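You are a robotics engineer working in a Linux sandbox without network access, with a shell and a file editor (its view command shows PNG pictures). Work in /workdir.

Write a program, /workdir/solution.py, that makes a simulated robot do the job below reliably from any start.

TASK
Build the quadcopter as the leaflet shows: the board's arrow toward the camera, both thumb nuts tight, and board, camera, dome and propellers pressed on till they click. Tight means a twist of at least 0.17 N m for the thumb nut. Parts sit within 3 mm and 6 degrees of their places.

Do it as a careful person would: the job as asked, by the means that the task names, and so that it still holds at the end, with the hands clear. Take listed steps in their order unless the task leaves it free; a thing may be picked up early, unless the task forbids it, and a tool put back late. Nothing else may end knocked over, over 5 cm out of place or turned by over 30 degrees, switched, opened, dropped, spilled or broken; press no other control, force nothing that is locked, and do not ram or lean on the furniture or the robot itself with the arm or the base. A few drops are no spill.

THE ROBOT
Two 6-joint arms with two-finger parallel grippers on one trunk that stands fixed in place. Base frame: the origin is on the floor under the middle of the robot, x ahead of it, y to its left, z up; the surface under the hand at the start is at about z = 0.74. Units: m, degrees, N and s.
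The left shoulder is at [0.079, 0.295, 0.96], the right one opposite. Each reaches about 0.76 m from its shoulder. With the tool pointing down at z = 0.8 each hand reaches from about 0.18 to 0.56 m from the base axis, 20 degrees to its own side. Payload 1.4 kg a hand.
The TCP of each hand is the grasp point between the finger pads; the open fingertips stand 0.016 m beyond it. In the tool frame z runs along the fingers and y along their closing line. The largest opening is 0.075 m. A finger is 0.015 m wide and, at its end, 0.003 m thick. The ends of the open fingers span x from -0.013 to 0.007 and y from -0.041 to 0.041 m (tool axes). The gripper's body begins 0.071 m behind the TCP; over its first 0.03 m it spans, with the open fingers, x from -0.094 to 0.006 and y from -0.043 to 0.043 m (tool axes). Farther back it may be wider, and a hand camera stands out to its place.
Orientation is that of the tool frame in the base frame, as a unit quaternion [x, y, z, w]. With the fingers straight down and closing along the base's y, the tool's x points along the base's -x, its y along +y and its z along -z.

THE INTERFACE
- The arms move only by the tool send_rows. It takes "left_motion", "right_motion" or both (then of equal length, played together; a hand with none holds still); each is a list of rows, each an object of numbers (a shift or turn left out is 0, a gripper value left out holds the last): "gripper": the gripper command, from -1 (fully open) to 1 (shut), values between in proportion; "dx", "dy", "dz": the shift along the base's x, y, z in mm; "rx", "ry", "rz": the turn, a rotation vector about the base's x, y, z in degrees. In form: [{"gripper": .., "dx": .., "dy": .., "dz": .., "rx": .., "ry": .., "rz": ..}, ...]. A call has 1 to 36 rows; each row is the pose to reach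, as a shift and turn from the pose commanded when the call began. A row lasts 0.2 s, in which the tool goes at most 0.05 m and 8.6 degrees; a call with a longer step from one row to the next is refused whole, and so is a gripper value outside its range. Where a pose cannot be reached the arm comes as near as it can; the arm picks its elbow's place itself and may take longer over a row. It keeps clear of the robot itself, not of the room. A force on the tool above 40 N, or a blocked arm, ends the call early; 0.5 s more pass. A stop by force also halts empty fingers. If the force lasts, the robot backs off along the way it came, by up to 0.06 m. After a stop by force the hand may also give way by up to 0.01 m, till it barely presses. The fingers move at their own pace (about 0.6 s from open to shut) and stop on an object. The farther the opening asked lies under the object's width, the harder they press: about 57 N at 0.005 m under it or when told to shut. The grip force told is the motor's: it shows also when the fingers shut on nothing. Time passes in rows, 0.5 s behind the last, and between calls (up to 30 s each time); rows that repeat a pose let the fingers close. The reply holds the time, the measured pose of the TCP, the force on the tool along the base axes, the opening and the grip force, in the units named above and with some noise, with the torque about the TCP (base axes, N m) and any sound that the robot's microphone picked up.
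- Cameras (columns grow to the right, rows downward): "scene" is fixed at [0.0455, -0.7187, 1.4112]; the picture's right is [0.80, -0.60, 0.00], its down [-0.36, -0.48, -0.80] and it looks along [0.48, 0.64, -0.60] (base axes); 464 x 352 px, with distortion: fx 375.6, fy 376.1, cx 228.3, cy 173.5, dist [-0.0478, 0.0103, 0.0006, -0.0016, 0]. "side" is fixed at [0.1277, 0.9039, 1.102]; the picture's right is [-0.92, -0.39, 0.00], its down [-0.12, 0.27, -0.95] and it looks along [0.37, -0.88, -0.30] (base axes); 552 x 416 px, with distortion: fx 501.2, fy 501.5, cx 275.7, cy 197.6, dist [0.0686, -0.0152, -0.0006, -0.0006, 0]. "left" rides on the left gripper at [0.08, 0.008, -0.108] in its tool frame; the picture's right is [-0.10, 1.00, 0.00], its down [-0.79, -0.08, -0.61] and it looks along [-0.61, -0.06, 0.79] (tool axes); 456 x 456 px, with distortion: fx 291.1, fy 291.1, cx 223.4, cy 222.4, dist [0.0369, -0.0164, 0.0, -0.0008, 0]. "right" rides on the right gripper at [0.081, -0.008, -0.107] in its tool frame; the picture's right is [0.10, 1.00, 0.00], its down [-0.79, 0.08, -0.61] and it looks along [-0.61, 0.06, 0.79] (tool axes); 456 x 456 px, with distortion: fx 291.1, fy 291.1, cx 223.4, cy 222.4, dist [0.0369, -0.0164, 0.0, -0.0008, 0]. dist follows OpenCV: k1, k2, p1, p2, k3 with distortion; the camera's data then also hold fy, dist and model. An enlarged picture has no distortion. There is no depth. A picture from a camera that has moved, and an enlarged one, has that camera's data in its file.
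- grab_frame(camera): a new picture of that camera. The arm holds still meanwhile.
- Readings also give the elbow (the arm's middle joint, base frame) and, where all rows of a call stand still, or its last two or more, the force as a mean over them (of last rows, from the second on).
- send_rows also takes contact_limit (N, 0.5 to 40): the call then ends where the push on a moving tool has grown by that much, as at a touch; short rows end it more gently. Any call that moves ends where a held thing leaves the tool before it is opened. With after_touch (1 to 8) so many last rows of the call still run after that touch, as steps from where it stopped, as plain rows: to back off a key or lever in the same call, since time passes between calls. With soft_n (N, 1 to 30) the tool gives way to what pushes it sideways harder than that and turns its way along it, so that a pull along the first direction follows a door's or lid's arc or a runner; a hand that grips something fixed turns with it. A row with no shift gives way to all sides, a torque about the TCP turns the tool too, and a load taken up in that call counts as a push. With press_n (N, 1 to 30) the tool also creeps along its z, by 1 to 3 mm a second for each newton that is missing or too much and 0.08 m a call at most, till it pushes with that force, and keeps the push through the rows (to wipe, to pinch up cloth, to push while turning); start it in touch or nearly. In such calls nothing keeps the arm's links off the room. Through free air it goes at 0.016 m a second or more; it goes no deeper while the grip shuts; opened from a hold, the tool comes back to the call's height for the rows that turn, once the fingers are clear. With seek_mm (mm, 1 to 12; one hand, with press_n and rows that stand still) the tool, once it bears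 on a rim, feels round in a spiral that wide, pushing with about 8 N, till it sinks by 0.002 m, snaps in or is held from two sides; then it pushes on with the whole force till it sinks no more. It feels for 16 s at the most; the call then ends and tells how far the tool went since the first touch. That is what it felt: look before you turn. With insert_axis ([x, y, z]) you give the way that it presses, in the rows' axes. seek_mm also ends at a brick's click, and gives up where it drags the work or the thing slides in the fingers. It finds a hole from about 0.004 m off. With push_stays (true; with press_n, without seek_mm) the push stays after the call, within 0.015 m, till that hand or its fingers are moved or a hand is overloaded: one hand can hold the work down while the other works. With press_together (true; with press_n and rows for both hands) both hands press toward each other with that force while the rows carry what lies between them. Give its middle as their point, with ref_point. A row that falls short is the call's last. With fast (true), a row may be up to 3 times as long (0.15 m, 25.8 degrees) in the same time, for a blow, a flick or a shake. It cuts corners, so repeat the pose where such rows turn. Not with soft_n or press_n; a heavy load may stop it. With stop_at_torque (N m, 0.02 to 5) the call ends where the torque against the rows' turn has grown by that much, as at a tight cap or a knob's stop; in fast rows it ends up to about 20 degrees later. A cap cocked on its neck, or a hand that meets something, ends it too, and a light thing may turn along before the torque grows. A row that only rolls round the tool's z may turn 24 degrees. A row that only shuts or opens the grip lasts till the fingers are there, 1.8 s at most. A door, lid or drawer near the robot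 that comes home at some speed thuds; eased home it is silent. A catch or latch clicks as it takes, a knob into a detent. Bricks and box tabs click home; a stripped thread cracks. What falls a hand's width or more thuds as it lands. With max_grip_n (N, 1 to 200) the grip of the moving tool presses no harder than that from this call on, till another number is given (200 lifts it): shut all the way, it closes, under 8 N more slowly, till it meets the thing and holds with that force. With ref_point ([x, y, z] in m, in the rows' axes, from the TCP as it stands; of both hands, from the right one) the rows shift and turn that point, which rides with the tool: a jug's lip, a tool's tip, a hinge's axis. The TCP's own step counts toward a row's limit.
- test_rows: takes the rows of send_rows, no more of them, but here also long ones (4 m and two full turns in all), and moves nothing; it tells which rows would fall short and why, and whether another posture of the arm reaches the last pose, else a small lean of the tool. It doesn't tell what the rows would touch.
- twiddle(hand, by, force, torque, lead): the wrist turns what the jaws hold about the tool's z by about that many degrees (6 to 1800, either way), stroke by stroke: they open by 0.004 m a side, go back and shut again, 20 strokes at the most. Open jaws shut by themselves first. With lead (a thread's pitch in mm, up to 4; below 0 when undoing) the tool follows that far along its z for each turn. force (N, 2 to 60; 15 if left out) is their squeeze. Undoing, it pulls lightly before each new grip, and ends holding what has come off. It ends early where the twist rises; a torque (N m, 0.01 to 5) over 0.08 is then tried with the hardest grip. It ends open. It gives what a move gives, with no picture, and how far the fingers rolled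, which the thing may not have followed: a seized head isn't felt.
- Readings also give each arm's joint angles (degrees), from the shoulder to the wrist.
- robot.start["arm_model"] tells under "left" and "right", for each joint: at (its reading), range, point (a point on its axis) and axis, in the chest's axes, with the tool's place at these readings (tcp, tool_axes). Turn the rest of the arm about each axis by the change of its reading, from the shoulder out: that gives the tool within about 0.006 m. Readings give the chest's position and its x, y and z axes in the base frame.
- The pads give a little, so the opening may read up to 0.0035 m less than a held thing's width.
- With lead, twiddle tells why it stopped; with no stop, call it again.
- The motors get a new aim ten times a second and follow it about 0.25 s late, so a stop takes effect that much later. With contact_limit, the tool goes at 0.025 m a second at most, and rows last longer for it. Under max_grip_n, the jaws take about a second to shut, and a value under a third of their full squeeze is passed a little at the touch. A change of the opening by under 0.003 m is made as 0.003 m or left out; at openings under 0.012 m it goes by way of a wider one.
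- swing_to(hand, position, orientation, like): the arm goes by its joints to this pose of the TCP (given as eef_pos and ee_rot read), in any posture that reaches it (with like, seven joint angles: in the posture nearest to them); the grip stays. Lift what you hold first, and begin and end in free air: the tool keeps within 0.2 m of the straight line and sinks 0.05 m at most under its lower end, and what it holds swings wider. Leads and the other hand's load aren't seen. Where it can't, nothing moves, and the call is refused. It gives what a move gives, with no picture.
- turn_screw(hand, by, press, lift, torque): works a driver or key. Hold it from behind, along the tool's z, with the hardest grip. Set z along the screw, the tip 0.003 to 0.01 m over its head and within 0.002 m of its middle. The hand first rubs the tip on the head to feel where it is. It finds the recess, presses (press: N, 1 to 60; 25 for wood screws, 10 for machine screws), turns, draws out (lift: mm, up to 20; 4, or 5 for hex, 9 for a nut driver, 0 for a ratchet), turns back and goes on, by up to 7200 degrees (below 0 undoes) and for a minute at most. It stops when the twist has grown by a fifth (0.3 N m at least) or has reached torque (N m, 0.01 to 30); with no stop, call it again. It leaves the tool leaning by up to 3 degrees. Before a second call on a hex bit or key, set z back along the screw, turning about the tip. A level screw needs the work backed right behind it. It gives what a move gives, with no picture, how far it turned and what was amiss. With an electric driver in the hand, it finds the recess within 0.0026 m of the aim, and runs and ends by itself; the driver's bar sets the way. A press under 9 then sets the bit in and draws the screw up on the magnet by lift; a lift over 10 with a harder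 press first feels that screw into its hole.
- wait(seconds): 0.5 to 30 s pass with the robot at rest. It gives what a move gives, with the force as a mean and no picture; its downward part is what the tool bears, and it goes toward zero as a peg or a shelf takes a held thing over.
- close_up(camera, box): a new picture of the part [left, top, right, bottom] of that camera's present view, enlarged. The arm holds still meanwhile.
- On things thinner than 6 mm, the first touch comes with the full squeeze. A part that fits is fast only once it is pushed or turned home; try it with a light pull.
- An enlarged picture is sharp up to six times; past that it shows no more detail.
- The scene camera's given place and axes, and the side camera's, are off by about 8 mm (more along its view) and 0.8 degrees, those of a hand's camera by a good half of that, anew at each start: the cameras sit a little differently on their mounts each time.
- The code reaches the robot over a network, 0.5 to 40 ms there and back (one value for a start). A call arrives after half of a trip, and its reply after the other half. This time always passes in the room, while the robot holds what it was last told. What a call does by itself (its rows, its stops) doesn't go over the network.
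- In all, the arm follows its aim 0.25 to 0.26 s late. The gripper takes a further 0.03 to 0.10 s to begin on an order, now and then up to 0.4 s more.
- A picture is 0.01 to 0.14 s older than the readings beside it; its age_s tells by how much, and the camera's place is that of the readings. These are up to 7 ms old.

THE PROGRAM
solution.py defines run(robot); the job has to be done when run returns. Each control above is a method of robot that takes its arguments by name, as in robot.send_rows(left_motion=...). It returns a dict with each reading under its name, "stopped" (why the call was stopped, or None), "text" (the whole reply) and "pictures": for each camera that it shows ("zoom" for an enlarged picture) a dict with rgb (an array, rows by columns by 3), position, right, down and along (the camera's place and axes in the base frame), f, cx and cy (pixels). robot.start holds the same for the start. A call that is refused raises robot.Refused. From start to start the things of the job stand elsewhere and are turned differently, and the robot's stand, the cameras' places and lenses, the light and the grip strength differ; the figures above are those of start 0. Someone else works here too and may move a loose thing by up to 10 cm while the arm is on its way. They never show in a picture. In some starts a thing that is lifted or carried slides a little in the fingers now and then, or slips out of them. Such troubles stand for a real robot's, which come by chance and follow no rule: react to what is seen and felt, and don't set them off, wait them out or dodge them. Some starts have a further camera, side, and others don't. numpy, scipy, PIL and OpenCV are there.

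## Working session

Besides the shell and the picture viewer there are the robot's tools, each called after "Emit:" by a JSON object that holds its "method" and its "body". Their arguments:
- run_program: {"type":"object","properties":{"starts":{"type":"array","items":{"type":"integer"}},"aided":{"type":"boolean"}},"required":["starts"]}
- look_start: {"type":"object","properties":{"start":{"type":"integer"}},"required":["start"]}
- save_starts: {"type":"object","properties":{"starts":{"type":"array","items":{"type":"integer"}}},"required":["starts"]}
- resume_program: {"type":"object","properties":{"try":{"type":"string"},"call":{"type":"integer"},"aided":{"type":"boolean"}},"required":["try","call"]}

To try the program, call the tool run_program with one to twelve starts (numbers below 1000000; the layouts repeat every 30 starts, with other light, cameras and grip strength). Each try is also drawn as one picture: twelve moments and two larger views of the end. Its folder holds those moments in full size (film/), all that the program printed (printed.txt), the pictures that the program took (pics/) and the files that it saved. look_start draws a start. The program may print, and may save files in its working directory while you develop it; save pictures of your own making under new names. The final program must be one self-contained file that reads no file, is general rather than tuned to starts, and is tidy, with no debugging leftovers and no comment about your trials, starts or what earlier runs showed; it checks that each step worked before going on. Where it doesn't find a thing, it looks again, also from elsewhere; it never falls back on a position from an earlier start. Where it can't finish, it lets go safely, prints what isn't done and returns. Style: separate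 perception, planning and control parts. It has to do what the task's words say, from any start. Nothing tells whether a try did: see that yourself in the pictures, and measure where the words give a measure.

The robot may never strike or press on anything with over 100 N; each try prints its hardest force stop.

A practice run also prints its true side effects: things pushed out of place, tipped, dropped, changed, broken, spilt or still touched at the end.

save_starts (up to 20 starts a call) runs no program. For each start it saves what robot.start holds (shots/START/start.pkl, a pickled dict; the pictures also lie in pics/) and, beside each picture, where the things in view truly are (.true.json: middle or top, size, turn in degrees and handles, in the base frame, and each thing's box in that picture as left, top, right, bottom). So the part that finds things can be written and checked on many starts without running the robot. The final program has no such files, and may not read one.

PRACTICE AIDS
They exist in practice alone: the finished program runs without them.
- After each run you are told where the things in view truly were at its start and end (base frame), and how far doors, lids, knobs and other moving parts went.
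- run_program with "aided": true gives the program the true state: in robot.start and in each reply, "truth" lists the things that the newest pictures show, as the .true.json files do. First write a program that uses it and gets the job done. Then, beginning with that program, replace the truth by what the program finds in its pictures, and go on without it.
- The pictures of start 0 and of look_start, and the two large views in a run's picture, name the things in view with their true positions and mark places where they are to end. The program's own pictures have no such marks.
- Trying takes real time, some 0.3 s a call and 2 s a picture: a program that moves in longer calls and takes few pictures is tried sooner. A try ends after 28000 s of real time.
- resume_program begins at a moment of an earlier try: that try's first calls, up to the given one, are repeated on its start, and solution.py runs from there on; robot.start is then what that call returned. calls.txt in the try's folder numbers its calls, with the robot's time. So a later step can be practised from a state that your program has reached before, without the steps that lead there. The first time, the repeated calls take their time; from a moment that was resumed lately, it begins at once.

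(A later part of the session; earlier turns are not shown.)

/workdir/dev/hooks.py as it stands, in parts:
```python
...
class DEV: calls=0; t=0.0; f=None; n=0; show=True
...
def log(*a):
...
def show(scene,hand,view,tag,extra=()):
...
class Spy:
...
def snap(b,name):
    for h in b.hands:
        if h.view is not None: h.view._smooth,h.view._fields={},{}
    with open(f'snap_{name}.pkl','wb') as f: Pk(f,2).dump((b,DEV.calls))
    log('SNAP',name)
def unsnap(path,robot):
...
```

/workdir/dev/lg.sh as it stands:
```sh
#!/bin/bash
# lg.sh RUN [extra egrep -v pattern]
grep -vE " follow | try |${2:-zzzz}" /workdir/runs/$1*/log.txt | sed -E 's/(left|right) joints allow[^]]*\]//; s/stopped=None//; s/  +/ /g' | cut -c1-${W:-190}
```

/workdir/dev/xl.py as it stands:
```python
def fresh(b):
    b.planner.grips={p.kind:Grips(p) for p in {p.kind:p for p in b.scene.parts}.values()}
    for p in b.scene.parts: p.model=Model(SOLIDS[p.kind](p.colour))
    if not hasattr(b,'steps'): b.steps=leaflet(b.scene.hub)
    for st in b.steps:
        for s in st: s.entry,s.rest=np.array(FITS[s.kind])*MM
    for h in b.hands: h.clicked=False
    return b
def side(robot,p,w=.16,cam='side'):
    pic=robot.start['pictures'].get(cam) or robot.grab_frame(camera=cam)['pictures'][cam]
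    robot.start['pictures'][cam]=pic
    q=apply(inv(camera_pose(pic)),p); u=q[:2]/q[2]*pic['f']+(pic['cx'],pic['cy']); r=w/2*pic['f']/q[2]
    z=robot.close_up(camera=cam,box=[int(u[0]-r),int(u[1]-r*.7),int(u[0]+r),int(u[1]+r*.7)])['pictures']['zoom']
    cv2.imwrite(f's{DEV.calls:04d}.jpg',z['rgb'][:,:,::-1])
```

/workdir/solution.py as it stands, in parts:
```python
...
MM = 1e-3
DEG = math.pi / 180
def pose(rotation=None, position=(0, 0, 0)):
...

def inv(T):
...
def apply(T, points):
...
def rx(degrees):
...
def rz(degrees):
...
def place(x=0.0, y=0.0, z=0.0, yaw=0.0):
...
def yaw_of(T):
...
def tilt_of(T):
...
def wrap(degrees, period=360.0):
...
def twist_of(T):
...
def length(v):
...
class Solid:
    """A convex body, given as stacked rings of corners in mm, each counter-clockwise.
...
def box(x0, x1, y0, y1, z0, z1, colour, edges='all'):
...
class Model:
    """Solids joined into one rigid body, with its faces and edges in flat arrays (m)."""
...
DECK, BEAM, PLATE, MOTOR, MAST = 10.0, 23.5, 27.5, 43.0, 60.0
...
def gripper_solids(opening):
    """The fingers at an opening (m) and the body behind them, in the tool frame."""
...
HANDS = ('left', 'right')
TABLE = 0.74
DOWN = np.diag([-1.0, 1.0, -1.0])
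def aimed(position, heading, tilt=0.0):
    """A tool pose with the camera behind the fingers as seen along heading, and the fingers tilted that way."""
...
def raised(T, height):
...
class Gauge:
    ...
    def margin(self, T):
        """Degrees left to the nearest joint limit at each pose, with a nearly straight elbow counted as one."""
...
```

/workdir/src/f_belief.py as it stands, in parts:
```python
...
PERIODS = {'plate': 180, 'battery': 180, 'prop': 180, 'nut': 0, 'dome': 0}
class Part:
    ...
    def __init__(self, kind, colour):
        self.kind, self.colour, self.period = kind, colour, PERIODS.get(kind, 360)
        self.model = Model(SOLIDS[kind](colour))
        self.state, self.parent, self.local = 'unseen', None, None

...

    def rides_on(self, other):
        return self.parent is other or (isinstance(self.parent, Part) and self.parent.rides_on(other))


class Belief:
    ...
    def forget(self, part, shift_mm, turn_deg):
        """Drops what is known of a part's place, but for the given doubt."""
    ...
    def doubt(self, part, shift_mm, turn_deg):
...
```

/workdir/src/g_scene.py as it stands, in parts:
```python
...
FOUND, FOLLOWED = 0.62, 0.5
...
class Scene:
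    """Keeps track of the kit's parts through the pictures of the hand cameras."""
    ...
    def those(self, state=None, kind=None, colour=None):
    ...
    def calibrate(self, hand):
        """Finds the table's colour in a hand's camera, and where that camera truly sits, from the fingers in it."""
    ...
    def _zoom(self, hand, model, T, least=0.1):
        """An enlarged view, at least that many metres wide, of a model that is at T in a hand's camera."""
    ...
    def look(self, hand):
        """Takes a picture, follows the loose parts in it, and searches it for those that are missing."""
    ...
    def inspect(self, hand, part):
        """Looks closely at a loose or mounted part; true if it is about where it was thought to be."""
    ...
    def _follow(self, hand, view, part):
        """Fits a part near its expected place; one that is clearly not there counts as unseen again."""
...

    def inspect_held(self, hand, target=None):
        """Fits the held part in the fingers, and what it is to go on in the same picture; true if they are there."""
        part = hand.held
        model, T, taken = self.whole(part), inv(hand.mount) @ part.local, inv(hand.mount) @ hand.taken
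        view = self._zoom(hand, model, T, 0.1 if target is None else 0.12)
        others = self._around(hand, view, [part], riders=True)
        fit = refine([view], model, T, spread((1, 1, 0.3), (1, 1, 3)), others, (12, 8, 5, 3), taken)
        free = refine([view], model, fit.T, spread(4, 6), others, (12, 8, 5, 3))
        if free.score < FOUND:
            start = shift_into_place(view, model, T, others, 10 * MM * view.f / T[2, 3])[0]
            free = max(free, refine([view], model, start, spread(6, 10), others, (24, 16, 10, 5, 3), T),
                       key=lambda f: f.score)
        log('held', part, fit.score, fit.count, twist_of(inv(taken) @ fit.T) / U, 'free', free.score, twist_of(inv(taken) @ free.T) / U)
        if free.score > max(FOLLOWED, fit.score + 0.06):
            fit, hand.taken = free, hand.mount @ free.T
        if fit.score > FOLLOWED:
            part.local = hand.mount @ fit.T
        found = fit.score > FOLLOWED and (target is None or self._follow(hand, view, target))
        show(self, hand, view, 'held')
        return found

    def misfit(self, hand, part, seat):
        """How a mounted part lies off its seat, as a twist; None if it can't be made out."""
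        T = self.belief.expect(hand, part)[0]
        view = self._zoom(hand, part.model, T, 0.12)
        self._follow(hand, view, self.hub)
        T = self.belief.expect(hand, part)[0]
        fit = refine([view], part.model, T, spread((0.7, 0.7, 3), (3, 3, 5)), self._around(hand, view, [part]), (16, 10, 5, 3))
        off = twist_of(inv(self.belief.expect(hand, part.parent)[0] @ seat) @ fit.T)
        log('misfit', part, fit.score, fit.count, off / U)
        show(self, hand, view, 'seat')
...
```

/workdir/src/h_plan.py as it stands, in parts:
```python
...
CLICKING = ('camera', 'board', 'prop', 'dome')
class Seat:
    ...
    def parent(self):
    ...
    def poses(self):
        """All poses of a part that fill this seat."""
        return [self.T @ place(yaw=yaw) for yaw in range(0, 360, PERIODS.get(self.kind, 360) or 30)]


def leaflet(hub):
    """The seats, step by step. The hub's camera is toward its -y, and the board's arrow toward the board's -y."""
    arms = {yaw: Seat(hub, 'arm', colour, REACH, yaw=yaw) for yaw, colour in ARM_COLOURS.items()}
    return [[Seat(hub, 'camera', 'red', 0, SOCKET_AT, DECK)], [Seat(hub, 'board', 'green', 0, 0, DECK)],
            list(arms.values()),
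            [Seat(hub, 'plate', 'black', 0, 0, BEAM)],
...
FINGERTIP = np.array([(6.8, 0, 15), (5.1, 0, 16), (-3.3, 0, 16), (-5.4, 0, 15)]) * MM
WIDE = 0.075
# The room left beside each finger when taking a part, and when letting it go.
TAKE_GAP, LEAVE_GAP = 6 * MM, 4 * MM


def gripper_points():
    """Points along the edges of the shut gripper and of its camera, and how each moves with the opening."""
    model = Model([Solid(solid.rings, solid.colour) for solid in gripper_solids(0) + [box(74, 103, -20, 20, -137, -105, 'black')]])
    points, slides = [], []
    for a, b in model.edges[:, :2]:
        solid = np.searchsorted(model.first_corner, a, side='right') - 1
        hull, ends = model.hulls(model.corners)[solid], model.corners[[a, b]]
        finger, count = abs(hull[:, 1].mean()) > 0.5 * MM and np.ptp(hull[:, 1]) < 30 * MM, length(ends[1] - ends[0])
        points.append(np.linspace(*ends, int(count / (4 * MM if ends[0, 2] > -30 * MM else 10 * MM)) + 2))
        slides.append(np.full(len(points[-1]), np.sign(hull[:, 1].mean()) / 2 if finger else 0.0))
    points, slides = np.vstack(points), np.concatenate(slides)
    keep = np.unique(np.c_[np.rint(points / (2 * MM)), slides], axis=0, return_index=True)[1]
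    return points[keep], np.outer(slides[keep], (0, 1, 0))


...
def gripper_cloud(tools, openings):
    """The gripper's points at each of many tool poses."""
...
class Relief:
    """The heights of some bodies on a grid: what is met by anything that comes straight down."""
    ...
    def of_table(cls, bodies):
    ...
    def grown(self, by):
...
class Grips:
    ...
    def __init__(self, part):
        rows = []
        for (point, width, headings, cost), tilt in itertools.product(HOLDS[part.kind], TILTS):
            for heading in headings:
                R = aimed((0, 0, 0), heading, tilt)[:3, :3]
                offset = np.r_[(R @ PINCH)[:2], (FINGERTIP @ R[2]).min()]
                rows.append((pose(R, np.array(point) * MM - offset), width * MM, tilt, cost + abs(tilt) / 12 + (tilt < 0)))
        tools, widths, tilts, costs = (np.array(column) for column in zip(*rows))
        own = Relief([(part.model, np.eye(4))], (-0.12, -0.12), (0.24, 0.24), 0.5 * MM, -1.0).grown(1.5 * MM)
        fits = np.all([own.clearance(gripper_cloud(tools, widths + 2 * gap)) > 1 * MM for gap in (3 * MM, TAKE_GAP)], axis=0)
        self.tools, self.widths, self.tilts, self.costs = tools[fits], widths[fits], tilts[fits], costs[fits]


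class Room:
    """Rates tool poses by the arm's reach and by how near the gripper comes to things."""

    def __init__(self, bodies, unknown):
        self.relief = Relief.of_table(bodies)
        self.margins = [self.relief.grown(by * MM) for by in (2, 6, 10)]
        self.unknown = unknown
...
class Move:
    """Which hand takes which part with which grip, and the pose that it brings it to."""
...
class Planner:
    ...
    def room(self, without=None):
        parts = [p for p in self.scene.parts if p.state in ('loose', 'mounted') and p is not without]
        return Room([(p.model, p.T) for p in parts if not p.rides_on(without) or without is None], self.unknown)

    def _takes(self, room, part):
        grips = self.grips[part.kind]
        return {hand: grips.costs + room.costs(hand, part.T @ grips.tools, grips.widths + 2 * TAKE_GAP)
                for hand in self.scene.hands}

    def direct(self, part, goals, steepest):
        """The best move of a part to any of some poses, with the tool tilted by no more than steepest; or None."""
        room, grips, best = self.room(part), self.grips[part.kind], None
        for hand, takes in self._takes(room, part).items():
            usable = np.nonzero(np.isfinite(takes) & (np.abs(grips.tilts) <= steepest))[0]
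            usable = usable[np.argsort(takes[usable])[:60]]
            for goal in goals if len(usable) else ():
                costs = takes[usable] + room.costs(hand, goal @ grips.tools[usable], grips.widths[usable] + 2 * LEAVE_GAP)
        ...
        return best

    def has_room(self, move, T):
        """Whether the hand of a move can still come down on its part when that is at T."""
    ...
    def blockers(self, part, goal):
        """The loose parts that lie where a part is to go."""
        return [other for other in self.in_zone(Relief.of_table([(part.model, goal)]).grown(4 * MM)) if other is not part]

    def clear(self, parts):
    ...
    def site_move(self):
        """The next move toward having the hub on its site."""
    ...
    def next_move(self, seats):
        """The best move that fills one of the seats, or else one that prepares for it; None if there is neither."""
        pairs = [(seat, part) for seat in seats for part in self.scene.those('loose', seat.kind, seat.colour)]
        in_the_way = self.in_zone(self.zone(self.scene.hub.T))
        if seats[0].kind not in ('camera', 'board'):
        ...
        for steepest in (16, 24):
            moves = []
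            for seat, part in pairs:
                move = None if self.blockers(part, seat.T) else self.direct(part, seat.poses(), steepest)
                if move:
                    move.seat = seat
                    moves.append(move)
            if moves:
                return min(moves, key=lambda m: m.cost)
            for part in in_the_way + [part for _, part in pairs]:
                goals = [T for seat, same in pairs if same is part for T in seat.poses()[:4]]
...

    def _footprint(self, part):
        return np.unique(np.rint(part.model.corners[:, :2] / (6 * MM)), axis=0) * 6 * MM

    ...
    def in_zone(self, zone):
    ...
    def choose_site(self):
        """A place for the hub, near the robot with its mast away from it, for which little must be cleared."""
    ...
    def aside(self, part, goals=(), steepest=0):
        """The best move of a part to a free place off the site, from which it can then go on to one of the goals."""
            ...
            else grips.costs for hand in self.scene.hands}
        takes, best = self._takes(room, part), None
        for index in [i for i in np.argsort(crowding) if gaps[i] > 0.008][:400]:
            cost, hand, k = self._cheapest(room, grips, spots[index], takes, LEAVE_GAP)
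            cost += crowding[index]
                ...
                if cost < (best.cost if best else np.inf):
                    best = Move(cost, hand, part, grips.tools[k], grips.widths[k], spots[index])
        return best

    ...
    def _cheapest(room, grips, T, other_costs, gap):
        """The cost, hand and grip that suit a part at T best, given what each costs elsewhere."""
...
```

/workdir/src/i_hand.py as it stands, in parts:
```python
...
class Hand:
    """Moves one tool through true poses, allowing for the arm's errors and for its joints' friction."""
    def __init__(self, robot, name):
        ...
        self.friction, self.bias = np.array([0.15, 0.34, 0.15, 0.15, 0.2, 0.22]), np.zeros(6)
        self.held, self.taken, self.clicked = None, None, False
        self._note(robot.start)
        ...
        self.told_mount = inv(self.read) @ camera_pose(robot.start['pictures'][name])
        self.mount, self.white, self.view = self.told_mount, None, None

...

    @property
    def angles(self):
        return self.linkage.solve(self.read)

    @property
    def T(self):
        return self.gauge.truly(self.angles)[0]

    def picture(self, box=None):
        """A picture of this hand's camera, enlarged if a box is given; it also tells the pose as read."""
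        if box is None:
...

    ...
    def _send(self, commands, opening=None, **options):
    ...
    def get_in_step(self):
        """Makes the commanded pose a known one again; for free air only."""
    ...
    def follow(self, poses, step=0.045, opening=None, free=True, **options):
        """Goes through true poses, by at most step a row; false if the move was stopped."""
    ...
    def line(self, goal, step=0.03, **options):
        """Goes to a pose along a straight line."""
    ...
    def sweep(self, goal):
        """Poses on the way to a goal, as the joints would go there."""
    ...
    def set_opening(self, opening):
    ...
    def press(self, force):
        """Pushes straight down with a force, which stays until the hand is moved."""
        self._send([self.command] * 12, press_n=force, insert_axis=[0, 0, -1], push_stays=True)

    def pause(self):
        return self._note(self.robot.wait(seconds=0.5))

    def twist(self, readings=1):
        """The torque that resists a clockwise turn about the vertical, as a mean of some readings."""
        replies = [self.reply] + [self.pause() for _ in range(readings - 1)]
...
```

```bash
cd /workdir && cp -r src /tmp/src_bak_0 && cat > src/j_job.py <<'EOF'
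# ======================================================================================
# Control: moving over the table, searching, and moving parts about
# ======================================================================================

# Where a hand looks from (x, y to its own side, z, heading to its own side, tilt); the first is where it rests.
STATIONS = [(0.27, 0.42, 0.97, 15, 0), (0.28, 0.12, 0.97, -15, 0), (0.46, 0.16, 0.94, -15, 8),
            (0.47, 0.4, 0.94, 10, 8), (0.33, 0.2, 0.93, -95, 0), (0.56, 0.28, 0.93, 0, 22), (0.55, 0.1, 0.93, -20, 25),
            (0.4, 0.3, 0.95, 0, 0)]
# The height over the table above which nothing of the kit stands.
CARRY = 0.085


class Setback(Exception):
    """A step went wrong; it may be tried again."""


def station(hand, index):
    x, y, z, heading, tilt = STATIONS[index]
    return aimed((x, y * hand.side, z), heading * hand.side, tilt)


class Handler:
    """Brings the hands to places, looks for parts, picks them up and sets them down."""

    def __init__(self, robot):
        self.hands = [Hand(robot, name) for name in HANDS]
        self.scene, self.planner = Scene(self.hands), None

    def other(self, hand):
        return self.hands[1] if hand is self.hands[0] else self.hands[0]

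    @staticmethod
    def lowest(hand, T):
        """The height over the table of the lowest point of the fingers or of what they hold, with the tool at T."""
        load = [] if hand.held is None else [apply(hand.held.local, hand.held.model.corners)]
        return apply(T, np.vstack([FINGERTIP, *load]))[:, 2].min() - TABLE

    def above(self, hand, T, height=CARRY):
        return raised(T, max(0.0, height - self.lowest(hand, T)))

    @staticmethod
    def go(hand, goal, **options):
        if not hand.line(goal, **options):
            raise Setback(f'the {hand.name} hand was stopped')

    def rise(self, hand):
        if self.lowest(hand, hand.T) < CARRY - 0.01:
            self.go(hand, self.above(hand, hand.T), free=False)

    def travel(self, hand, goal, opening=None):
        """Rises, if need be, and goes over everything to a pose."""
        self.rise(hand)
        hand.get_in_step()
        if not hand.follow([self.above(hand, T) for T in hand.sweep(self.above(hand, goal))], opening=opening):
            raise Setback(f'the {hand.name} hand was stopped on its way')

    def rest(self, hand):
        if length(hand.T[:2, 3] - station(hand, 0)[:2, 3]) > 0.03:
            self.travel(hand, station(hand, 0), None if hand.held else WIDE)

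    def look_from(self, hand, T):
        self.rest(self.other(hand))
        self.travel(hand, T, WIDE)
        self.scene.look(hand)

    def survey(self):
        """Calibrates both cameras and looks over the table."""
        for hand in self.hands:
            self.rest(self.other(hand))
            for index in (2, 7, 3):
                self.travel(hand, station(hand, index), WIDE)
                if self.scene.calibrate(hand):
                    break
            for index in (2, 1, 4, 0, 3):
                self.look_from(hand, station(hand, index))
        for index, hand in itertools.product((5, 6, 7, 2, 3, 1), self.hands):
            if self.scene.those('unseen'):
                self.look_from(hand, station(hand, index))
        self.planner = Planner(self.scene)

    def viewpoints(self, spot):
        """Hands and their poses that show a spot from various sides."""
        for swing, hand in itertools.product((0, 50, -50), sorted(self.hands, key=lambda h: -h.side * spot[1])):
            heading = math.degrees(math.atan2(*(spot - hand.linkage.foot)[1::-1])) + swing
            poses = (aimed(spot, heading, tilt) @ place(0.022, 0, -0.175) for tilt in range(0, 50, 10))
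            yield from itertools.islice(((hand, T) for T in poses if hand.gauge.margin(T) > 6), 1)

    def search(self, part):
        """Looks for a missing part, round where it was last and then everywhere; true if one like it turned up."""
        def missing():
            return len(self.scene.those('unseen', part.kind, part.colour))

        before = missing()
        nearby = [] if part.local is None else self.viewpoints(np.r_[part.T[:2, 3], TABLE])
        everywhere = [(hand, station(hand, index)) for hand in self.hands for index in (2, 6, 5, 3, 7, 1, 4, 0)]
        for hand, T in [*itertools.islice(nearby, 3), *everywhere]:
            self.look_from(hand, T)
            if missing() < before:
                return True
        return False

    def grip(self, move):
        """Comes down on a part, looking again on the way, and shuts the fingers on it."""
        hand, part, planned = move.hand, move.part, move.part.T
        self.rest(self.other(hand))
        self.travel(hand, planned @ move.tool, move.width + 2 * TAKE_GAP)
        self.scene.look(hand)
        if part.root.state == 'unseen' or not self.scene.inspect(hand, part):
            raise Setback(f'the {part} is not where it was')
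        if length(part.T[:3, 3] - planned[:3, 3]) > 0.012 or not self.planner.has_room(move, part.T):
            raise Setback(f'the {part} does not lie as planned')
        top = apply(part.T, part.model.corners)[:, 2].max() - TABLE
        self.go(hand, self.above(hand, part.T @ move.tool, top + 0.008))
        if not self.scene.inspect(hand, part):
            raise Setback(f'the {part} is not where it was')
        self.go(hand, part.T @ move.tool, step=0.012)
        log('take error', twist_of(inv(part.T @ move.tool) @ hand.T) / U)
        hand.set_opening(0)
        log('gripped', part, hand.opening / MM, move.width / MM)
        if not -0.005 < hand.opening - move.width < 0.003:
            hand.set_opening(move.width + 2 * TAKE_GAP)
            self.scene.belief.doubt(part.root, 5, 5)
            raise Setback(f'the fingers missed the {part}')

    def take(self, move):
        hand, part = move.hand, move.part
        self.grip(move)
        local = inv(hand.T) @ part.T
        local[1, 3] -= (local @ move.tool)[1, 3]
        part.state, part.parent, part.local = 'held', hand, local
        hand.held, hand.taken, hand.width = part, local, hand.opening
        self.go(hand, self.above(hand, hand.T))
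        self.check_held(hand)

    def check_held(self, hand, target=None):
        """Sees how the part lies in the fingers, and where the target is."""
        if not hand.holding or not self.scene.inspect_held(hand):
            raise Setback(f'the {hand.held} is not held as it should be')
        if target is not None and not self.scene.inspect_target(hand, target):
            raise Setback(f'the {target} is not where it was')

    def let_go(self, hand, parent=None):
        part, T = hand.held, hand.held.T
        hand.set_opening(hand.opening + 2 * LEAVE_GAP + 2 * MM)
        hand.held, part.parent, part.state = None, parent, 'mounted' if parent else 'loose'
        part.local = place(*T[:2, 3], TABLE, yaw_of(T)) if parent is None else inv(parent.T) @ T
        self.scene.belief.forget(part, 2, 3)

    def bring(self, move, goal):
        """Carries the held part over a goal, and checks that there still is room."""
        hand = move.hand
        self.rest(self.other(hand))
        self.travel(hand, goal() @ inv(move.part.local))
        self.scene.look(hand)
        self.check_held(hand)
        move.tool = inv(move.part.local)
        if self.scene.hub.state == 'unseen' or not self.planner.has_room(move, goal()):
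            raise Setback(f'there is no room for the {move.part}')

    def set_down(self, move):
        hand, part, goal = move.hand, move.part, move.goal
        self.bring(move, lambda: goal)
        self.go(hand, raised(goal, 0.01) @ inv(part.local))
        self.check_held(hand)
        self.go(hand, raised(goal, -0.001) @ inv(part.local), step=0.005, free=False)
        self.let_go(hand)
        self.rise(hand)
        self.scene.look(hand)


# ======================================================================================
# Control: building
# ======================================================================================

# The twist beyond that of the running nut at which it counts as tight (N m).
TIGHT = 0.21
MOST_SETBACKS = 30


class Builder(Handler):
    """Fills the leaflet's seats in their order."""

    def __init__(self, robot):
        super().__init__(robot)
        self.steps = leaflet(self.scene.hub)
        self.running = {hand: [0.08] for hand in self.hands}

    def mount(self, move):
        """Puts the held part into its seat, clicks it home if it is of that kind, and checks it there."""
        hand, part, seat = move.hand, move.part, move.seat
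        seat.local = seat.local @ inv(seat.T) @ move.goal
        self.bring(move, lambda: seat.T)
        self.check_held(hand, seat.parent)
        self.lower(hand, seat, seat.entry + 0.02)
        self.scene.look(hand)
        self.check_held(hand, seat.parent)
        hand.clicked = False
        self.insert(hand, seat)
        try:
            if part.kind in CLICKING:
                self.press_home(hand, seat)
        finally:
            self.let_go(hand, seat.parent)
            seat.part, seat.done = part, hand.clicked if part.kind in CLICKING else part.kind != 'nut'
            part.local = raised(seat.local, 0 if seat.done else seat.rest)
            self.scene.belief.forget(part, 0.7, 1.5)
            self.scene.belief.doubt(self.scene.hub, 1, 1)
        self.go(hand, raised(hand.T, 0.035), free=False)
        self.verify(hand, seat)

    def lower(self, hand, seat, height, step=0.02, free=True):
        """Brings the held part to a height over its seat; gives the height that it reached."""
        self.go(hand, raised(seat.T, height) @ inv(hand.held.local), step=step, free=free)
        return hand.held.T[2, 3] - seat.T[2, 3]

    def insert(self, hand, seat):
        """Lets the held part down into its fit with light touches, and tries anew whenever it meets a rim."""
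        part, height, inside = hand.held, seat.entry, seat.rest + 1.6 * MM
        for attempt in range(8):
            height = self.lower(hand, seat, height + 4 * MM, 0.01, attempt == 0)
            self.check_held(hand, seat.parent)
            log('HOVER', part, twist_of(inv(seat.T) @ part.T) / U)
            while height > inside:
                aim = max(height - 10 * MM, seat.rest - 2.5 * MM)
                height = self.lower(hand, seat, aim, 0.004, False)
                log('TAP', aim / MM, twist_of(inv(seat.T) @ part.T) / U)
                if height > aim + 3 * MM:
                    break
            self.scene.belief.doubt(self.scene.hub, 0.5, 0.5)
            self.check_held(hand, seat.parent)
            height = part.T[2, 3] - seat.T[2, 3]
            log('SEEN', part, twist_of(inv(seat.T) @ part.T) / U)
            if height <= inside:
                return
            self.lower(hand, seat, height + 12 * MM, free=False)
        hand.refused = True
        raise Setback(f'the {part} does not go in')

    def press_home(self, hand, seat):
        """Pushes ever harder until it clicks. The camera's socket overhangs, so there the hub is held down."""
        holder = self.other(hand) if seat.kind == 'camera' else None
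        if holder:
            self.hold_down(holder, np.array([-22 * holder.side, 58, DECK]) * MM)
        for force in (15, 23, 30):
            if not hand.clicked:
                hand.press(force)
                log('PRESS', force, hand.clicked, hand.reply[hand.name + '_mean force'], twist_of(inv(seat.T) @ hand.held.T) / U if hand.held else '')
        hand.ease()
        if holder:
            holder.ease()
            self.go(holder, raised(holder.T @ place(z=-0.09), 0.02), free=False)

    def hold_down(self, hand, spot):
        """Presses the shut fingertips on a spot of the hub, leaning out of the other hand's way."""
        hub = self.scene.hub
        local = pose(rz(90) @ rx(-35 * hand.side) @ DOWN, spot) @ place(z=-16 * MM)
        self.travel(hand, raised(hub.T @ local @ place(z=-0.09), 0.02), 0)
        self.scene.look(hand)
        self.go(hand, raised(hub.T @ local @ place(z=-0.015), 0.015))
        self.scene.look(hand)
        self.go(hand, raised(hub.T @ local, 0.003), step=0.01)
        hand.press(4)
        log('HOLD', twist_of(inv(hub.T @ local) @ hand.T) / U)

    def verify(self, hand, seat):
        """Looks whether a part is in its seat; if it is not, it counts as loose or as missing again."""
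        part, hub, views = seat.part, self.scene.hub, self.viewpoints(seat.T[:3, 3])
        self.scene.look(hand)
        off = self.scene.misfit(hand, part, seat.local)
        for hand, T in itertools.islice(views, 2):
            if off is None or not seat.is_filled(off):
                self.scene.belief.doubt(hub, 3, 3)
                self.look_from(hand, T)
                off = self.scene.misfit(hand, part, seat.local)
        if hub.state != 'unseen' and (off is None or not (seat.is_filled(off) or seat.kind in CLICKING and seat.done)):
            part.local = seat.T if off is None else seat.T @ twist(off)
            part.state, part.parent, seat.part, seat.done = 'unseen' if off is None else 'loose', None, None, False
            self.scene.belief.forget(part, 3, 3)
            raise Setback(f'the {part} is not in its seat')

    def tighten(self, seat):
        """Runs a nut down its stud, stroke by stroke, while the other hand holds the frame by a far motor."""
        nut, hub = seat.part, self.scene.hub
        hand = self.hands[0] if seat.T[1, 3] > hub.T[1, 3] else self.hands[1]
        hold = self.planner.steadying(self.other(hand), nut.T[:3, 3])
        if hold is None:
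            raise Setback('the frame cannot be held')
        log('HOLDER', hold.cost, hold.part.T[:2, 3], 180 - tilt_of(hold.tool), yaw_of(hold.part.T @ hold.tool @ pose(DOWN)))
        self.grip(hold)
        self.scene.belief.doubt(hub, 1.5, 1)

        def tool(heading):
            return aimed(nut.T[:3, 3] + (0, 0, 21.5 * MM), heading) @ place(2 * MM)

        def swing(start, end, free):
            headings = np.linspace(start, end, math.ceil(abs(end - start) / 8) + 1)[1:]
            if not hand.follow([tool(heading) for heading in headings], free=free):
                raise Setback('the hand was stopped on the nut')

        reached = [heading for heading in range(-180, 181, 5) if hand.gauge.margin(tool(heading)) > 4]
        first, last = max(reached), min(reached)
        self.travel(hand, tool(first), NUT_OPENING)
        self.scene.look(hand)
        self.go(hand, raised(tool(first), 0.025))
        for _ in range(18):
            self.scene.belief.doubt(hub, 1, 0.7)
            self.scene.look(hand)
            off = self.scene.misfit(hand, nut, seat.local)
            if off is None or not seat.is_filled(off):
                break
            nut.local = raised(seat.local, max(off[2], 0))
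            if length(hand.T[:3, 3] - tool(first)[:3, 3]) > 2 * MM:
                self.go(hand, tool(first), step=0.012)
            hand.set_opening(0)
            heading, excess = first, 0.0
            while heading > last and excess < TIGHT and hand.opening > 0.02:
                step = 110 if off[2] > 2.5 * MM else 8 if excess > 0.06 or heading == first else 25
                swing(heading, max(heading - step, last), False)
                heading, running = max(heading - step, last), np.median(self.running[hand])
                excess = hand.twist(running + TIGHT) - running
                self.running[hand] += [running + excess] * bool(off[2] > 1.5 * MM)
                log('TURN', heading, running, excess, hand.opening / MM, twist_of(inv(tool(heading)) @ hand.T) / U)
            if hand.opening <= 0.02:
                raise Setback('the nut slipped out of the fingers')
            hand.set_opening(NUT_OPENING)
            if excess >= TIGHT:
                seat.done = off[2] < 2 * MM
                break
            swing(heading, first, True)
        self.go(hand, raised(hand.T, 0.035), free=False)
        hold.hand.set_opening(hold.width + 2 * TAKE_GAP)
        self.rise(hold.hand)
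        self.scene.belief.doubt(hub, 3, 2)
        self.verify(hand, seat)
        if not seat.done:
            raise Setback('the nut is not tight')

    def left_to_do(self):
        return [[seat for seat in step if not seat.done] for step in self.steps if not all(s.done for s in step)]

    def advance(self):
        """Does the next thing that the job needs."""
        scene, planner, seats = self.scene, self.planner, self.left_to_do()[0]
        carrier = next((hand for hand in self.hands if hand.held), None)
        wanted = [part for part in scene.those('unseen') if not part.sought or part is scene.hub
                  or any(str(seat) == str(part) and not scene.those('loose', seat.kind, seat.colour) for seat in seats)]
        placed = next((seat for seat in seats if seat.part), None)
        if wanted and not carrier:
            wanted[0].sought = not self.search(wanted[0])
            if wanted[0].sought:
                raise Setback(f'the {wanted[0]} is not to be found')
        elif placed and not carrier:
            self.tighten(placed) if placed.kind == 'nut' else self.push_home(placed)
        else:
            move = planner.onward(carrier, seats) if carrier else planner.next_move(seats)
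            if move is None:
                raise Setback(f'no way is found to go on with the {seats[0]}')
            log('MOVE', move.part, move.hand.name, move.cost, 'tilt', 180 - tilt_of(move.tool), move.part.T[:2, 3] * 100, move.goal[:2, 3] * 100, yaw_of(move.goal), 'seat' if move.seat else 'aside')
            if not carrier:
                self.take(move)
            self.mount(move) if move.seat else self.set_down(move)

    def push_home(self, seat):
        raise Setback('not clicked')

    def recover(self):
        """Frees both hands from what they press on or hold still, and notes whether a part was lost."""
        for hand in self.hands:
            hand.ease()
            if hand.held and not hand.holding:
                part, hand.held = hand.held, None
                part.local, part.parent, part.state = place(*part.T[:2, 3], TABLE), None, 'unseen'
            elif hand.gripping and not hand.held:
                hand.set_opening(hand.opening + 2 * LEAVE_GAP)
        for hand in self.hands:
            if self.lowest(hand, hand.T) < CARRY - 0.01:
                hand.line(self.above(hand, hand.T), free=False)
        self.scene.belief.doubt(self.scene.hub, 3, 3)

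    def build(self):
        setbacks = 0
        while self.left_to_do() and setbacks < MOST_SETBACKS:
            try:
                self.advance() if self.planner else self.survey()
            except Setback as setback:
                print(f'Setback: {setback}.')
                log('SETBACK', setback)
                setbacks += 1
                self.recover()
            checkpoint(self)
        for hand in self.hands:
            self.rest(hand)
        for seat in sum(self.left_to_do(), []):
            print(f'Not done: the {seat}.')
EOF
python3 - <<'EOF'
import re
def sub(path, a, b, n=1):
    s=open(path).read()
    assert s.count(a)>=1, (path,a)
    open(path,'w').write(s.replace(a,b) if n==0 else s.replace(a,b,n))
p='/workdir/src/i_hand.py'
sub(p,"self.held, self.taken, self.clicked = None, None, False","self.held, self.taken, self.width = None, None, None\n        self.clicked = self.pressing = self.refused = False")
sub(p,'''    def picture(self, box=None):''','''    @property
    def gripping(self):
        return self.reply[self.name + '_grasp_force'] > 5

    @property
    def holding(self):
        """Whether the fingers still stand as they did on the part that they took."""
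        return self.gripping and self.opening > max(self.width - 0.007, 0.004)

    def picture(self, box=None):''')
sub(p,'''        self._send([self.command] * 12, press_n=force, insert_axis=[0, 0, -1], push_stays=True)
''','''        self._send([self.command] * 12, press_n=force, insert_axis=[0, 0, -1], push_stays=True)
        self.pressing = force > 1

    def ease(self):
        if self.pressing:
            self.press(1)
''')
s=open(p).read()
i=s.index("    def twist(self")
s=s[:i]+'''    def twist(self, limit):
        """The torque that resists a clockwise turn about the vertical; near a limit, as a mean of more readings."""
        readings = [self.reply[self.name + '_torque'][2]]
        while len(readings) < 9 and abs(np.mean(readings) - limit) < 0.07 / math.sqrt(len(readings)):
            readings.append(self.pause()[self.name + '_torque'][2])
        return float(np.mean(readings))
'''
open(p,'w').write(s)

p='/workdir/src/f_belief.py'
sub(p,"self.state, self.parent, self.local = 'unseen', None, None","self.state, self.parent, self.local, self.sought = 'unseen', None, None, False")
sub(p,'''    def rides_on(self, other):''','''    @property
    def root(self):
        return self.parent.root if isinstance(self.parent, Part) else self

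    def rides_on(self, other):''')

p='/workdir/src/g_scene.py'
sub(p,'''    def inspect_held(self, hand, target=None):
        """Fits the held part in the fingers, and what it is to go on in the same picture; true if they are there."""''','''    def inspect_held(self, hand):
        """Fits the held part in the fingers; true if it is there."""''')
sub(p,"view = self._zoom(hand, model, T, 0.1 if target is None else 0.12)","view = hand.zoom = self._zoom(hand, model, T, 0.12)")
sub(p,'''        found = fit.score > FOLLOWED and (target is None or self._follow(hand, view, target))
        show(self, hand, view, 'held')
        return found
''','''        show(self, hand, view, 'held')
        return fit.score > FOLLOWED

    def inspect_target(self, hand, part):
        """Follows what the held part is to go on, in the same picture or else in one of its own."""
        found = self._follow(hand, hand.zoom, part)
        show(self, hand, hand.zoom, 'held')
        if not found:
            self.look(hand)
            found = part.root.state != 'unseen' and self.inspect(hand, part.root)
        return found
''')
p='/workdir/src/i_hand.py'
sub(p,"self.mount, self.white, self.view = self.told_mount, None, None","self.mount, self.white, self.view, self.zoom = self.told_mount, None, None, None")

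p='/workdir/src/h_plan.py'
sub(p,'''        return [self.T @ place(yaw=yaw) for yaw in range(0, 360, PERIODS.get(self.kind, 360) or 30)]
''','''        return [self.T @ place(yaw=yaw) for yaw in range(0, 360, PERIODS.get(self.kind, 360) or 30)]

    def is_filled(self, off):
        """Whether a part that lies off this seat by a twist is in it, fastened or not."""
        turned = abs(off[5]) if PERIODS.get(self.kind, 360) and self.kind != 'prop' else 0
        return (length(off[:2]) < 2.5 * MM and off[2] < 2 * MM + (0 if self.done else self.rest)
                and max(length(off[3:5]), turned) < 5 * DEG)
''')
sub(p,'''TAKE_GAP, LEAVE_GAP = 6 * MM, 4 * MM
''','''TAKE_GAP, LEAVE_GAP = 6 * MM, 4 * MM
NUT_OPENING = 0.036
''')
sub(p,'''    model = Model([Solid(solid.rings, solid.colour) for solid in gripper_solids(0) + [box(74, 103, -20, 20, -137, -105, 'black')]])
''','''    camera, rails = box(74, 103, -20, 20, -137, -105, 'black'), box(-94, 7, -62, 62, -71, -58, 'black')
    model = Model([Solid(solid.rings, solid.colour) for solid in gripper_solids(0) + [camera, rails]])
''')
sub(p,'''    def _takes(self, room, part):
        grips = self.grips[part.kind]
        return {hand: grips.costs + room.costs(hand, part.T @ grips.tools, grips.widths + 2 * TAKE_GAP)
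                for hand in self.scene.hands}
''','''    def _takes(self, room, part):
        """The grips that a part may be held with, and what each costs with each hand."""
        grips = self.grips[part.kind]
        if part.state == 'held':
            return grips.only(inv(part.local), part.parent.opening), {part.parent: np.zeros(1)}
        return grips, {hand: grips.costs + room.costs(hand, part.T @ grips.tools, grips.widths + 2 * TAKE_GAP)
                       for hand in self.scene.hands}
''')
sub(p,'''        room, grips, best = self.room(part), self.grips[part.kind], None
        for hand, takes in self._takes(room, part).items():
''','''        room, best = self.room(part), None
        grips, hands = self._takes(room, part)
        for hand, takes in hands.items():
''')
sub(p,'''        self.tools, self.widths, self.tilts, self.costs = tools[fits], widths[fits], tilts[fits], costs[fits]
''','''        self.tools, self.widths, self.tilts, self.costs = tools[fits], widths[fits], tilts[fits], costs[fits]

    def only(self, tool, width):
        """The one grip with which a part is held."""
        single = copy.copy(self)
        single.tools, single.widths, single.costs = tool[None], np.array([width]), np.zeros(1)
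        single.tilts = np.array([180 - tilt_of(tool)])
        return single
''')
sub(p,'''        parts = [p for p in self.scene.parts if p.state in ('loose', 'mounted') and p is not without]
        return Room([(p.model, p.T) for p in parts if not p.rides_on(without) or without is None], self.unknown)
''','''        parts = [p for p in self.scene.parts if p.root.state == 'loose' and p is not without]
        return Room([(p.model, p.T) for p in parts if without is None or not p.rides_on(without)], self.unknown)
''')
sub(p,'''        return [other for other in self.in_zone(Relief.of_table([(part.model, goal)]).grown(4 * MM)) if other is not part]
''','''        needed = Relief.of_table([(part.model, goal)]).grown(4 * MM)
        return [other for other in self.in_zone(needed) if other is not part]

    def steadying(self, hand, spot):
        """The best grip of a mounted motor that leaves room for the other hand to turn above a spot; or None."""
        grips, moves = self.grips['arm'], []
        openings = grips.widths + 2 * TAKE_GAP
        for arm in self.scene.those('mounted', 'arm'):
            clouds = gripper_cloud(arm.T @ grips.tools, openings)
            apart = np.linalg.norm(clouds[..., :2] - spot[:2], axis=2) + np.maximum(TABLE + 0.1 - clouds[..., 2], 0)
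            costs = grips.costs / 2 + self.room(arm).costs(hand, arm.T @ grips.tools, openings)
            costs += np.where(apart.min(axis=1) > 0.115, 150 * np.maximum(0.14 - apart.min(axis=1), 0), np.inf)
            k = np.argmin(costs)
            moves.append(Move(costs[k], hand, arm, grips.tools[k], grips.widths[k], arm.T))
        return min((move for move in moves if np.isfinite(move.cost)), key=lambda move: move.cost, default=None)

    def onward(self, hand, seats):
        """Where to go with a part that is still held after a setback: on to its place if it can, else aside."""
        part, hub, move = hand.held, self.scene.hub, None
        if hub.state != 'unseen' and not hand.refused:
            move = (self.direct(hub, [self.site], 26) if part is hub else
                    self._seating([(seat, part) for seat in seats if str(seat) == str(part) and not seat.part], 26))
        hand.refused = False
        return move or self.aside(part)
''')
sub(p,'''        pairs = [(seat, part) for seat in seats for part in self.scene.those('loose', seat.kind, seat.colour)]
        in_the_way''','''        hub, site = self.scene.hub, self.site if self.site is not None else self.choose_site()
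        if not self.scene.those('mounted') and (length(hub.T[:2, 3] - site[:2, 3]) > 0.015
                                                or abs(wrap(yaw_of(inv(site) @ hub.T))) > 8):
            return self.site_move()
        self.site = hub.T
        pairs = [(seat, part) for seat in seats for part in self.scene.those('loose', seat.kind, seat.colour)]
        in_the_way''')
sub(p,'''            moves = []
            for seat, part in pairs:
                move = None if self.blockers(part, seat.T) else self.direct(part, seat.poses(), steepest)
                if move:
                    move.seat = seat
                    moves.append(move)
            if moves:
                return min(moves, key=lambda m: m.cost)
''','''            move = self._seating(pairs, steepest)
            if move:
                return move
''')
sub(p,'''    def _footprint(self, part):''','''    def _seating(self, pairs, steepest):
        """The best move of a part straight into a seat, among some pairs of a seat and a part; or None."""
        moves = []
        for seat, part in pairs:
            move = None if self.blockers(part, seat.T) else self.direct(part, seat.poses(), steepest)
            if move:
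                move.seat = seat
                moves.append(move)
        return min(moves, key=lambda move: move.cost, default=None)

    def _footprint(self, part):''')
sub(p,'''        takes, best = self._takes(room, part), None
        for index in [i for i in np.argsort(crowding) if gaps[i] > 0.008][:400]:
            cost, hand, k = self._cheapest(room, grips, spots[index], takes, LEAVE_GAP)''','''        (held, takes), best = self._takes(room, part), None
        for index in [i for i in np.argsort(crowding) if gaps[i] > 0.008][:400]:
            cost, hand, k = self._cheapest(room, held, spots[index], takes, LEAVE_GAP)''')
sub(p,"best = Move(cost, hand, part, grips.tools[k], grips.widths[k], spots[index])","best = Move(cost, hand, part, held.tools[k], held.widths[k], spots[index])")
EOF
cat >> dev/hooks.py <<'EOF'
def checkpoint(b):
    if b.planner: snap(b,str(DEV.calls))
EOF
sed -i 's/        if h.view is not None: h.view._smooth,h.view._fields={},{}/        h.zoom=None\n        if h.view is not None: h.view._smooth,h.view._fields={},{}/' dev/hooks.py
python3 - <<'EOF'
s=open('/workdir/dev/xl.py').read()
s=s.replace("    for h in b.hands: h.clicked=False\n","""    for h in b.hands:
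        for k,v in dict(clicked=False,pressing=False,refused=False,width=None,zoom=None).items():
            if not hasattr(h,k): setattr(h,k,v)
    for p in b.scene.parts:
        if not hasattr(p,'sought'): p.sought=False
    if not hasattr(b,'running'): b.running={h:[0.08] for h in b.hands}
""")
open('/workdir/dev/xl.py','w').write(s)
EOF
cat > dev/res.sh <<'EOF'
#!/bin/bash
# res.sh TRY CALL [max setbacks] -> solution.py that resumes from a snapshot
cat > /tmp/xr.py <<PY
def run(robot):
    global MOST_SETBACKS
    MOST_SETBACKS=${3:-3}
    fresh(unsnap('/workdir/runs/$1/snap_$2.pkl',Spy(robot))).build()
PY
/workdir/dev/mk.sh dev/hooks.py dev/xl.py /tmp/xr.py
EOF
cat > dev/full.sh <<'EOF'
#!/bin/bash
cat > /tmp/xf.py <<PY
def run(robot):
    global MOST_SETBACKS
    MOST_SETBACKS=${1:-8}
    Builder(Spy(robot)).build()
PY
/workdir/dev/mk.sh dev/hooks.py dev/xl.py /tmp/xf.py
EOF
chmod +x dev/*.sh; dev/res.sh 025_start0 357; cat dev/lib.py | head -12
```

```text
import sys,os,json,pickle,time,glob
sys.path.insert(0,'/workdir/dev')
for f in sorted(glob.glob('/workdir/src/*.py')): exec(compile(open(f).read(),f,'exec'))
from tile import tile
np.set_printoptions(linewidth=220,suppress=True,precision=2)
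U=np.array([MM]*3+[DEG]*3)
def overlay(view,items,scale=2,flip=True):
    im=np.clip(view.rgb*np.array([190,185,170]),0,255).astype(np.uint8)[:,:,::-1]
    im=cv2.resize(im,None,fx=scale,fy=scale,interpolation=cv2.INTER_CUBIC)
    for k,(m,T) in enumerate(items):
        o=Outline(view,m,T,[x for j,x in enumerate(items) if j!=k],spacing=5/scale)
        for q,s in zip(view.pixels(apply(T,o.points)),o.signed):
```

Emit:
{"method": "resume_program", "body": {"try": "025_start0", "call": 357}}

```text
start 0: the program ran to its end; ended at 1034 s after 459 calls; force stops 0; side effects: qd guard3 is still touched; picture: runs/026_start0/film.png
truly, at the start (base frame, m): quadcopter hub middle [0.515, 0.034, 0.773], turned 179.0 degrees; motor arm middle [0.477, -0.193, 0.765], turned -165.0 degrees; rotor guard middle [0.454, -0.354, 0.754], turned 132.0 degrees; motor arm middle [0.459, 0.146, 0.765], turned -178.0 degrees; rotor guard middle [0.621, 0.267, 0.754], turned 89.0 degrees; motor arm middle [0.481, 0.264, 0.765], turned 92.0 degrees; rotor guard middle [0.596, 0.393, 0.754], turned -78.0 degrees; motor arm middle [0.634, -0.167, 0.765], turned -113.0 degrees; rotor guard middle [0.678, -0.345, 0.754], turned -71.0 degrees; top plate middle [0.49, -0.1, 0.748], turned 0.0 degrees; flight battery middle [0.295, 0.305, 0.755], turned 24.0 degrees; kit propeller middle [0.295, -0.302, 0.748], turned -96.0 degrees; kit propeller middle [0.364, 0.382, 0.748], turned 175.0 degrees; kit propeller middle [0.442, 0.426, 0.748], turned 1.0 degrees; kit propeller middle [0.374, 0.022, 0.748], turned 3.0 degrees; control board middle [0.372, 0.31, 0.745], turned 150.0 degrees
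truly, at the end (base frame, m): quadcopter hub middle [0.357, 0.006, 0.773], turned -94.0 degrees; motor arm middle [0.295, -0.051, 0.766], turned -136.0 degrees; rotor guard middle [0.445, -0.09, 0.778], turned -47.0 degrees; motor arm middle [0.301, 0.07, 0.766], turned 131.0 degrees; rotor guard middle [0.262, -0.081, 0.778], turned -137.0 degrees; motor arm middle [0.42, 0.063, 0.766], turned 44.0 degrees; rotor guard middle [0.453, 0.094, 0.778], turned 43.0 degrees; motor arm middle [0.414, -0.057, 0.766], turned -47.0 degrees; rotor guard middle [0.25, -0.412, 0.964], turned 164.0 degrees; top plate middle [0.357, 0.007, 0.772], turned -94.0 degrees; flight battery middle [0.295, 0.305, 0.755], turned 24.0 degrees; kit propeller middle [0.295, -0.302, 0.748], turned -96.0 degrees; kit propeller middle [0.364, 0.382, 0.748], turned 175.0 degrees; kit propeller middle [0.442, 0.426, 0.748], turned 1.0 degrees; kit propeller middle [0.367, -0.237, 0.748], turned -30.0 degrees; control board middle [0.357, 0.006, 0.756], turned -94.0 degrees
Setback: there is no room for the yellow guard.
Setback: no way is found to go on with the yellow guard.
Setback: no way is found to go on with the yellow guard.
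Not done: the yellow guard.
Not done: the blue prop.
Not done: the orange prop.
Not done: the blue prop.
Not done: the orange prop.
Not done: the teal battery.
Not done: the white dome.
```

```bash
cd /workdir && W=150 dev/lg.sh 026 " rows | held |TURN| TAP |moved" | cut -c1-150 | grep -v "misfit purple" | head -80; grep TURN runs/026_start0/log.txt | awk '$6>0.08{print $1,$4,$5,$6,$7}' | tr '\n' ';'
```

```text
357 0s HOLDER 3.44 [ 0.44 -0.08] 48.00 105.51
364 383s take error [-0.52 -0.01 -0.03 -0.09 0.13 0.26]
365 384s gripped white arm 26.70 27.90
506 604s SNAP 506
506 604s MOVE purple nut right 3.87 tilt 40.00 [65.15 -5.88] [ 51. -18.] 0.00 aside
514 619s take error [-2.74 -0.92 -1.49 -0.02 -0.14 -0.03]
515 620s gripped purple nut 23.20 24.60
526 628s SNAP 526
526 628s MOVE purple nut right 0.13 tilt 0.00 [ 50.97 -18. ] [35.39 -4.69] 87.72 seat
532 635s take error [ 0.72 -0.54 3.5 0.11 0.13 0.01]
533 636s gripped purple nut 23.20 24.60
544 647s HOVER purple nut [-0.33 1. 18.03 -0.18 -0.04 0.16]
547 651s SEEN purple nut [ 0.4 0.25 5.61 0.18 0.03 -0.46]
551 654s SNAP 551
551 654s HOLDER 3.47 [0.44 0.08] 48.00 -106.72
559 669s take error [ 1.6 -0.58 -0.62 -0.22 0.07 -0.18]
560 670s gripped white arm 26.10 27.90
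698 884s SNAP 698
698 884s MOVE yellow guard left 5.03 tilt 0.00 [58.29 40.79] [44.07 8.36] 43.78 seat
706 897s take error [-0.11 -0.56 0. 0.08 -0.13 0.07]
707 898s gripped yellow guard 36.80 39.20
718 908s HOVER yellow guard [ 0.44 0.15 23.16 0.2 0.16 -0.06]
722 912s SEEN yellow guard [ 0.08 -0.58 0.11 0.22 -0.05 -0.27]
726 915s misfit yellow guard 0.86 722.40 [-0.33 0.01 0.44 -0.04 -0.17 -0.36]
726 915s SNAP 726
726 915s MOVE yellow guard right 5.80 tilt 10.00 [ 46.77 -36.5 ] [43.43 -8.24] -47.08 seat
734 928s take error [ 0.94 0.4 -0.24 0.23 -0.01 0.13]
735 929s gripped yellow guard 37.40 39.20
747 942s HOVER yellow guard [ 0.78 -1.82 21.61 -0.4 0.12 -0.08]
751 946s SEEN yellow guard [ 0.77 -0.14 -0.02 -0.33 -0.35 -0.3 ]
755 948s misfit yellow guard 0.85 655.00 [ 0.3 0.03 0.23 -0.2 -0.66 -0.04]
755 948s SNAP 755
755 948s MOVE yellow guard left 6.36 tilt 10.00 [61.35 25.81] [26.89 -7.75] -136.57 seat
763 962s take error [ 1.25 -0.55 -0.24 0.18 -0.15 0.15]
764 963s gripped yellow guard 36.80 39.20
775 975s HOVER yellow guard [ 0.06 -0.25 22.88 -0.32 0.1 -0.12]
779 979s SEEN yellow guard [-0.42 0.08 -0.15 -0.07 0.17 -0.1 ]
783 981s misfit yellow guard 0.83 695.20 [-0.38 -0.1 0.5 0.11 0.06 -0.1 ]
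783 981s SNAP 783
783 981s MOVE yellow guard right 7.57 tilt 40.00 [ 67.96 -33.07] [ 55. -26.] -90.00 aside
791 1000s take error [-0.94 0.39 -0.03 -0.14 -0.1 -0.07]
792 1001s gripped yellow guard 37.40 39.20
803 1010s SNAP 803
803 1010s MOVE yellow guard right 3.85 tilt 0.00 [ 55.11 -26.01] [27.42 9. ] 133.17 seat
809 1018s take error [-1.01 1.73 0.64 -0.47 -0.03 -0.11]
810 1020s gripped yellow guard 36.20 39.20
815 1026s SETBACK there is no room for the yellow guard
815 1026s SNAP 815
815 1026s SETBACK no way is found to go on with the yellow guard
815 1026s SNAP 815
815 1026s SETBACK no way is found to go on with the yellow guard
815 1026s SNAP 815
484 -121 0.07 0.11 23.80;488 -154 0.07 0.16 23.80;489 -155 0.07 0.10 23.80;499 62 0.07 0.15 23.20;500 54 0.07 0.45 23.20;668 89 0.07 0.11 23.80;669 81 0.07 0.09 23.80;670 73 0.07 0.11 23.80;671 65 0.07 0.12 23.80;672 57 0.07 0.12 23.80;674 49 0.07 0.15 23.80;679 33 0.07 0.15 23.80;681 25 0.07 0.15 23.80;685 17 0.07 0.17 23.80;691 9 0.07 0.17 23.80;692 1 0.07 0.34 23.80;
```

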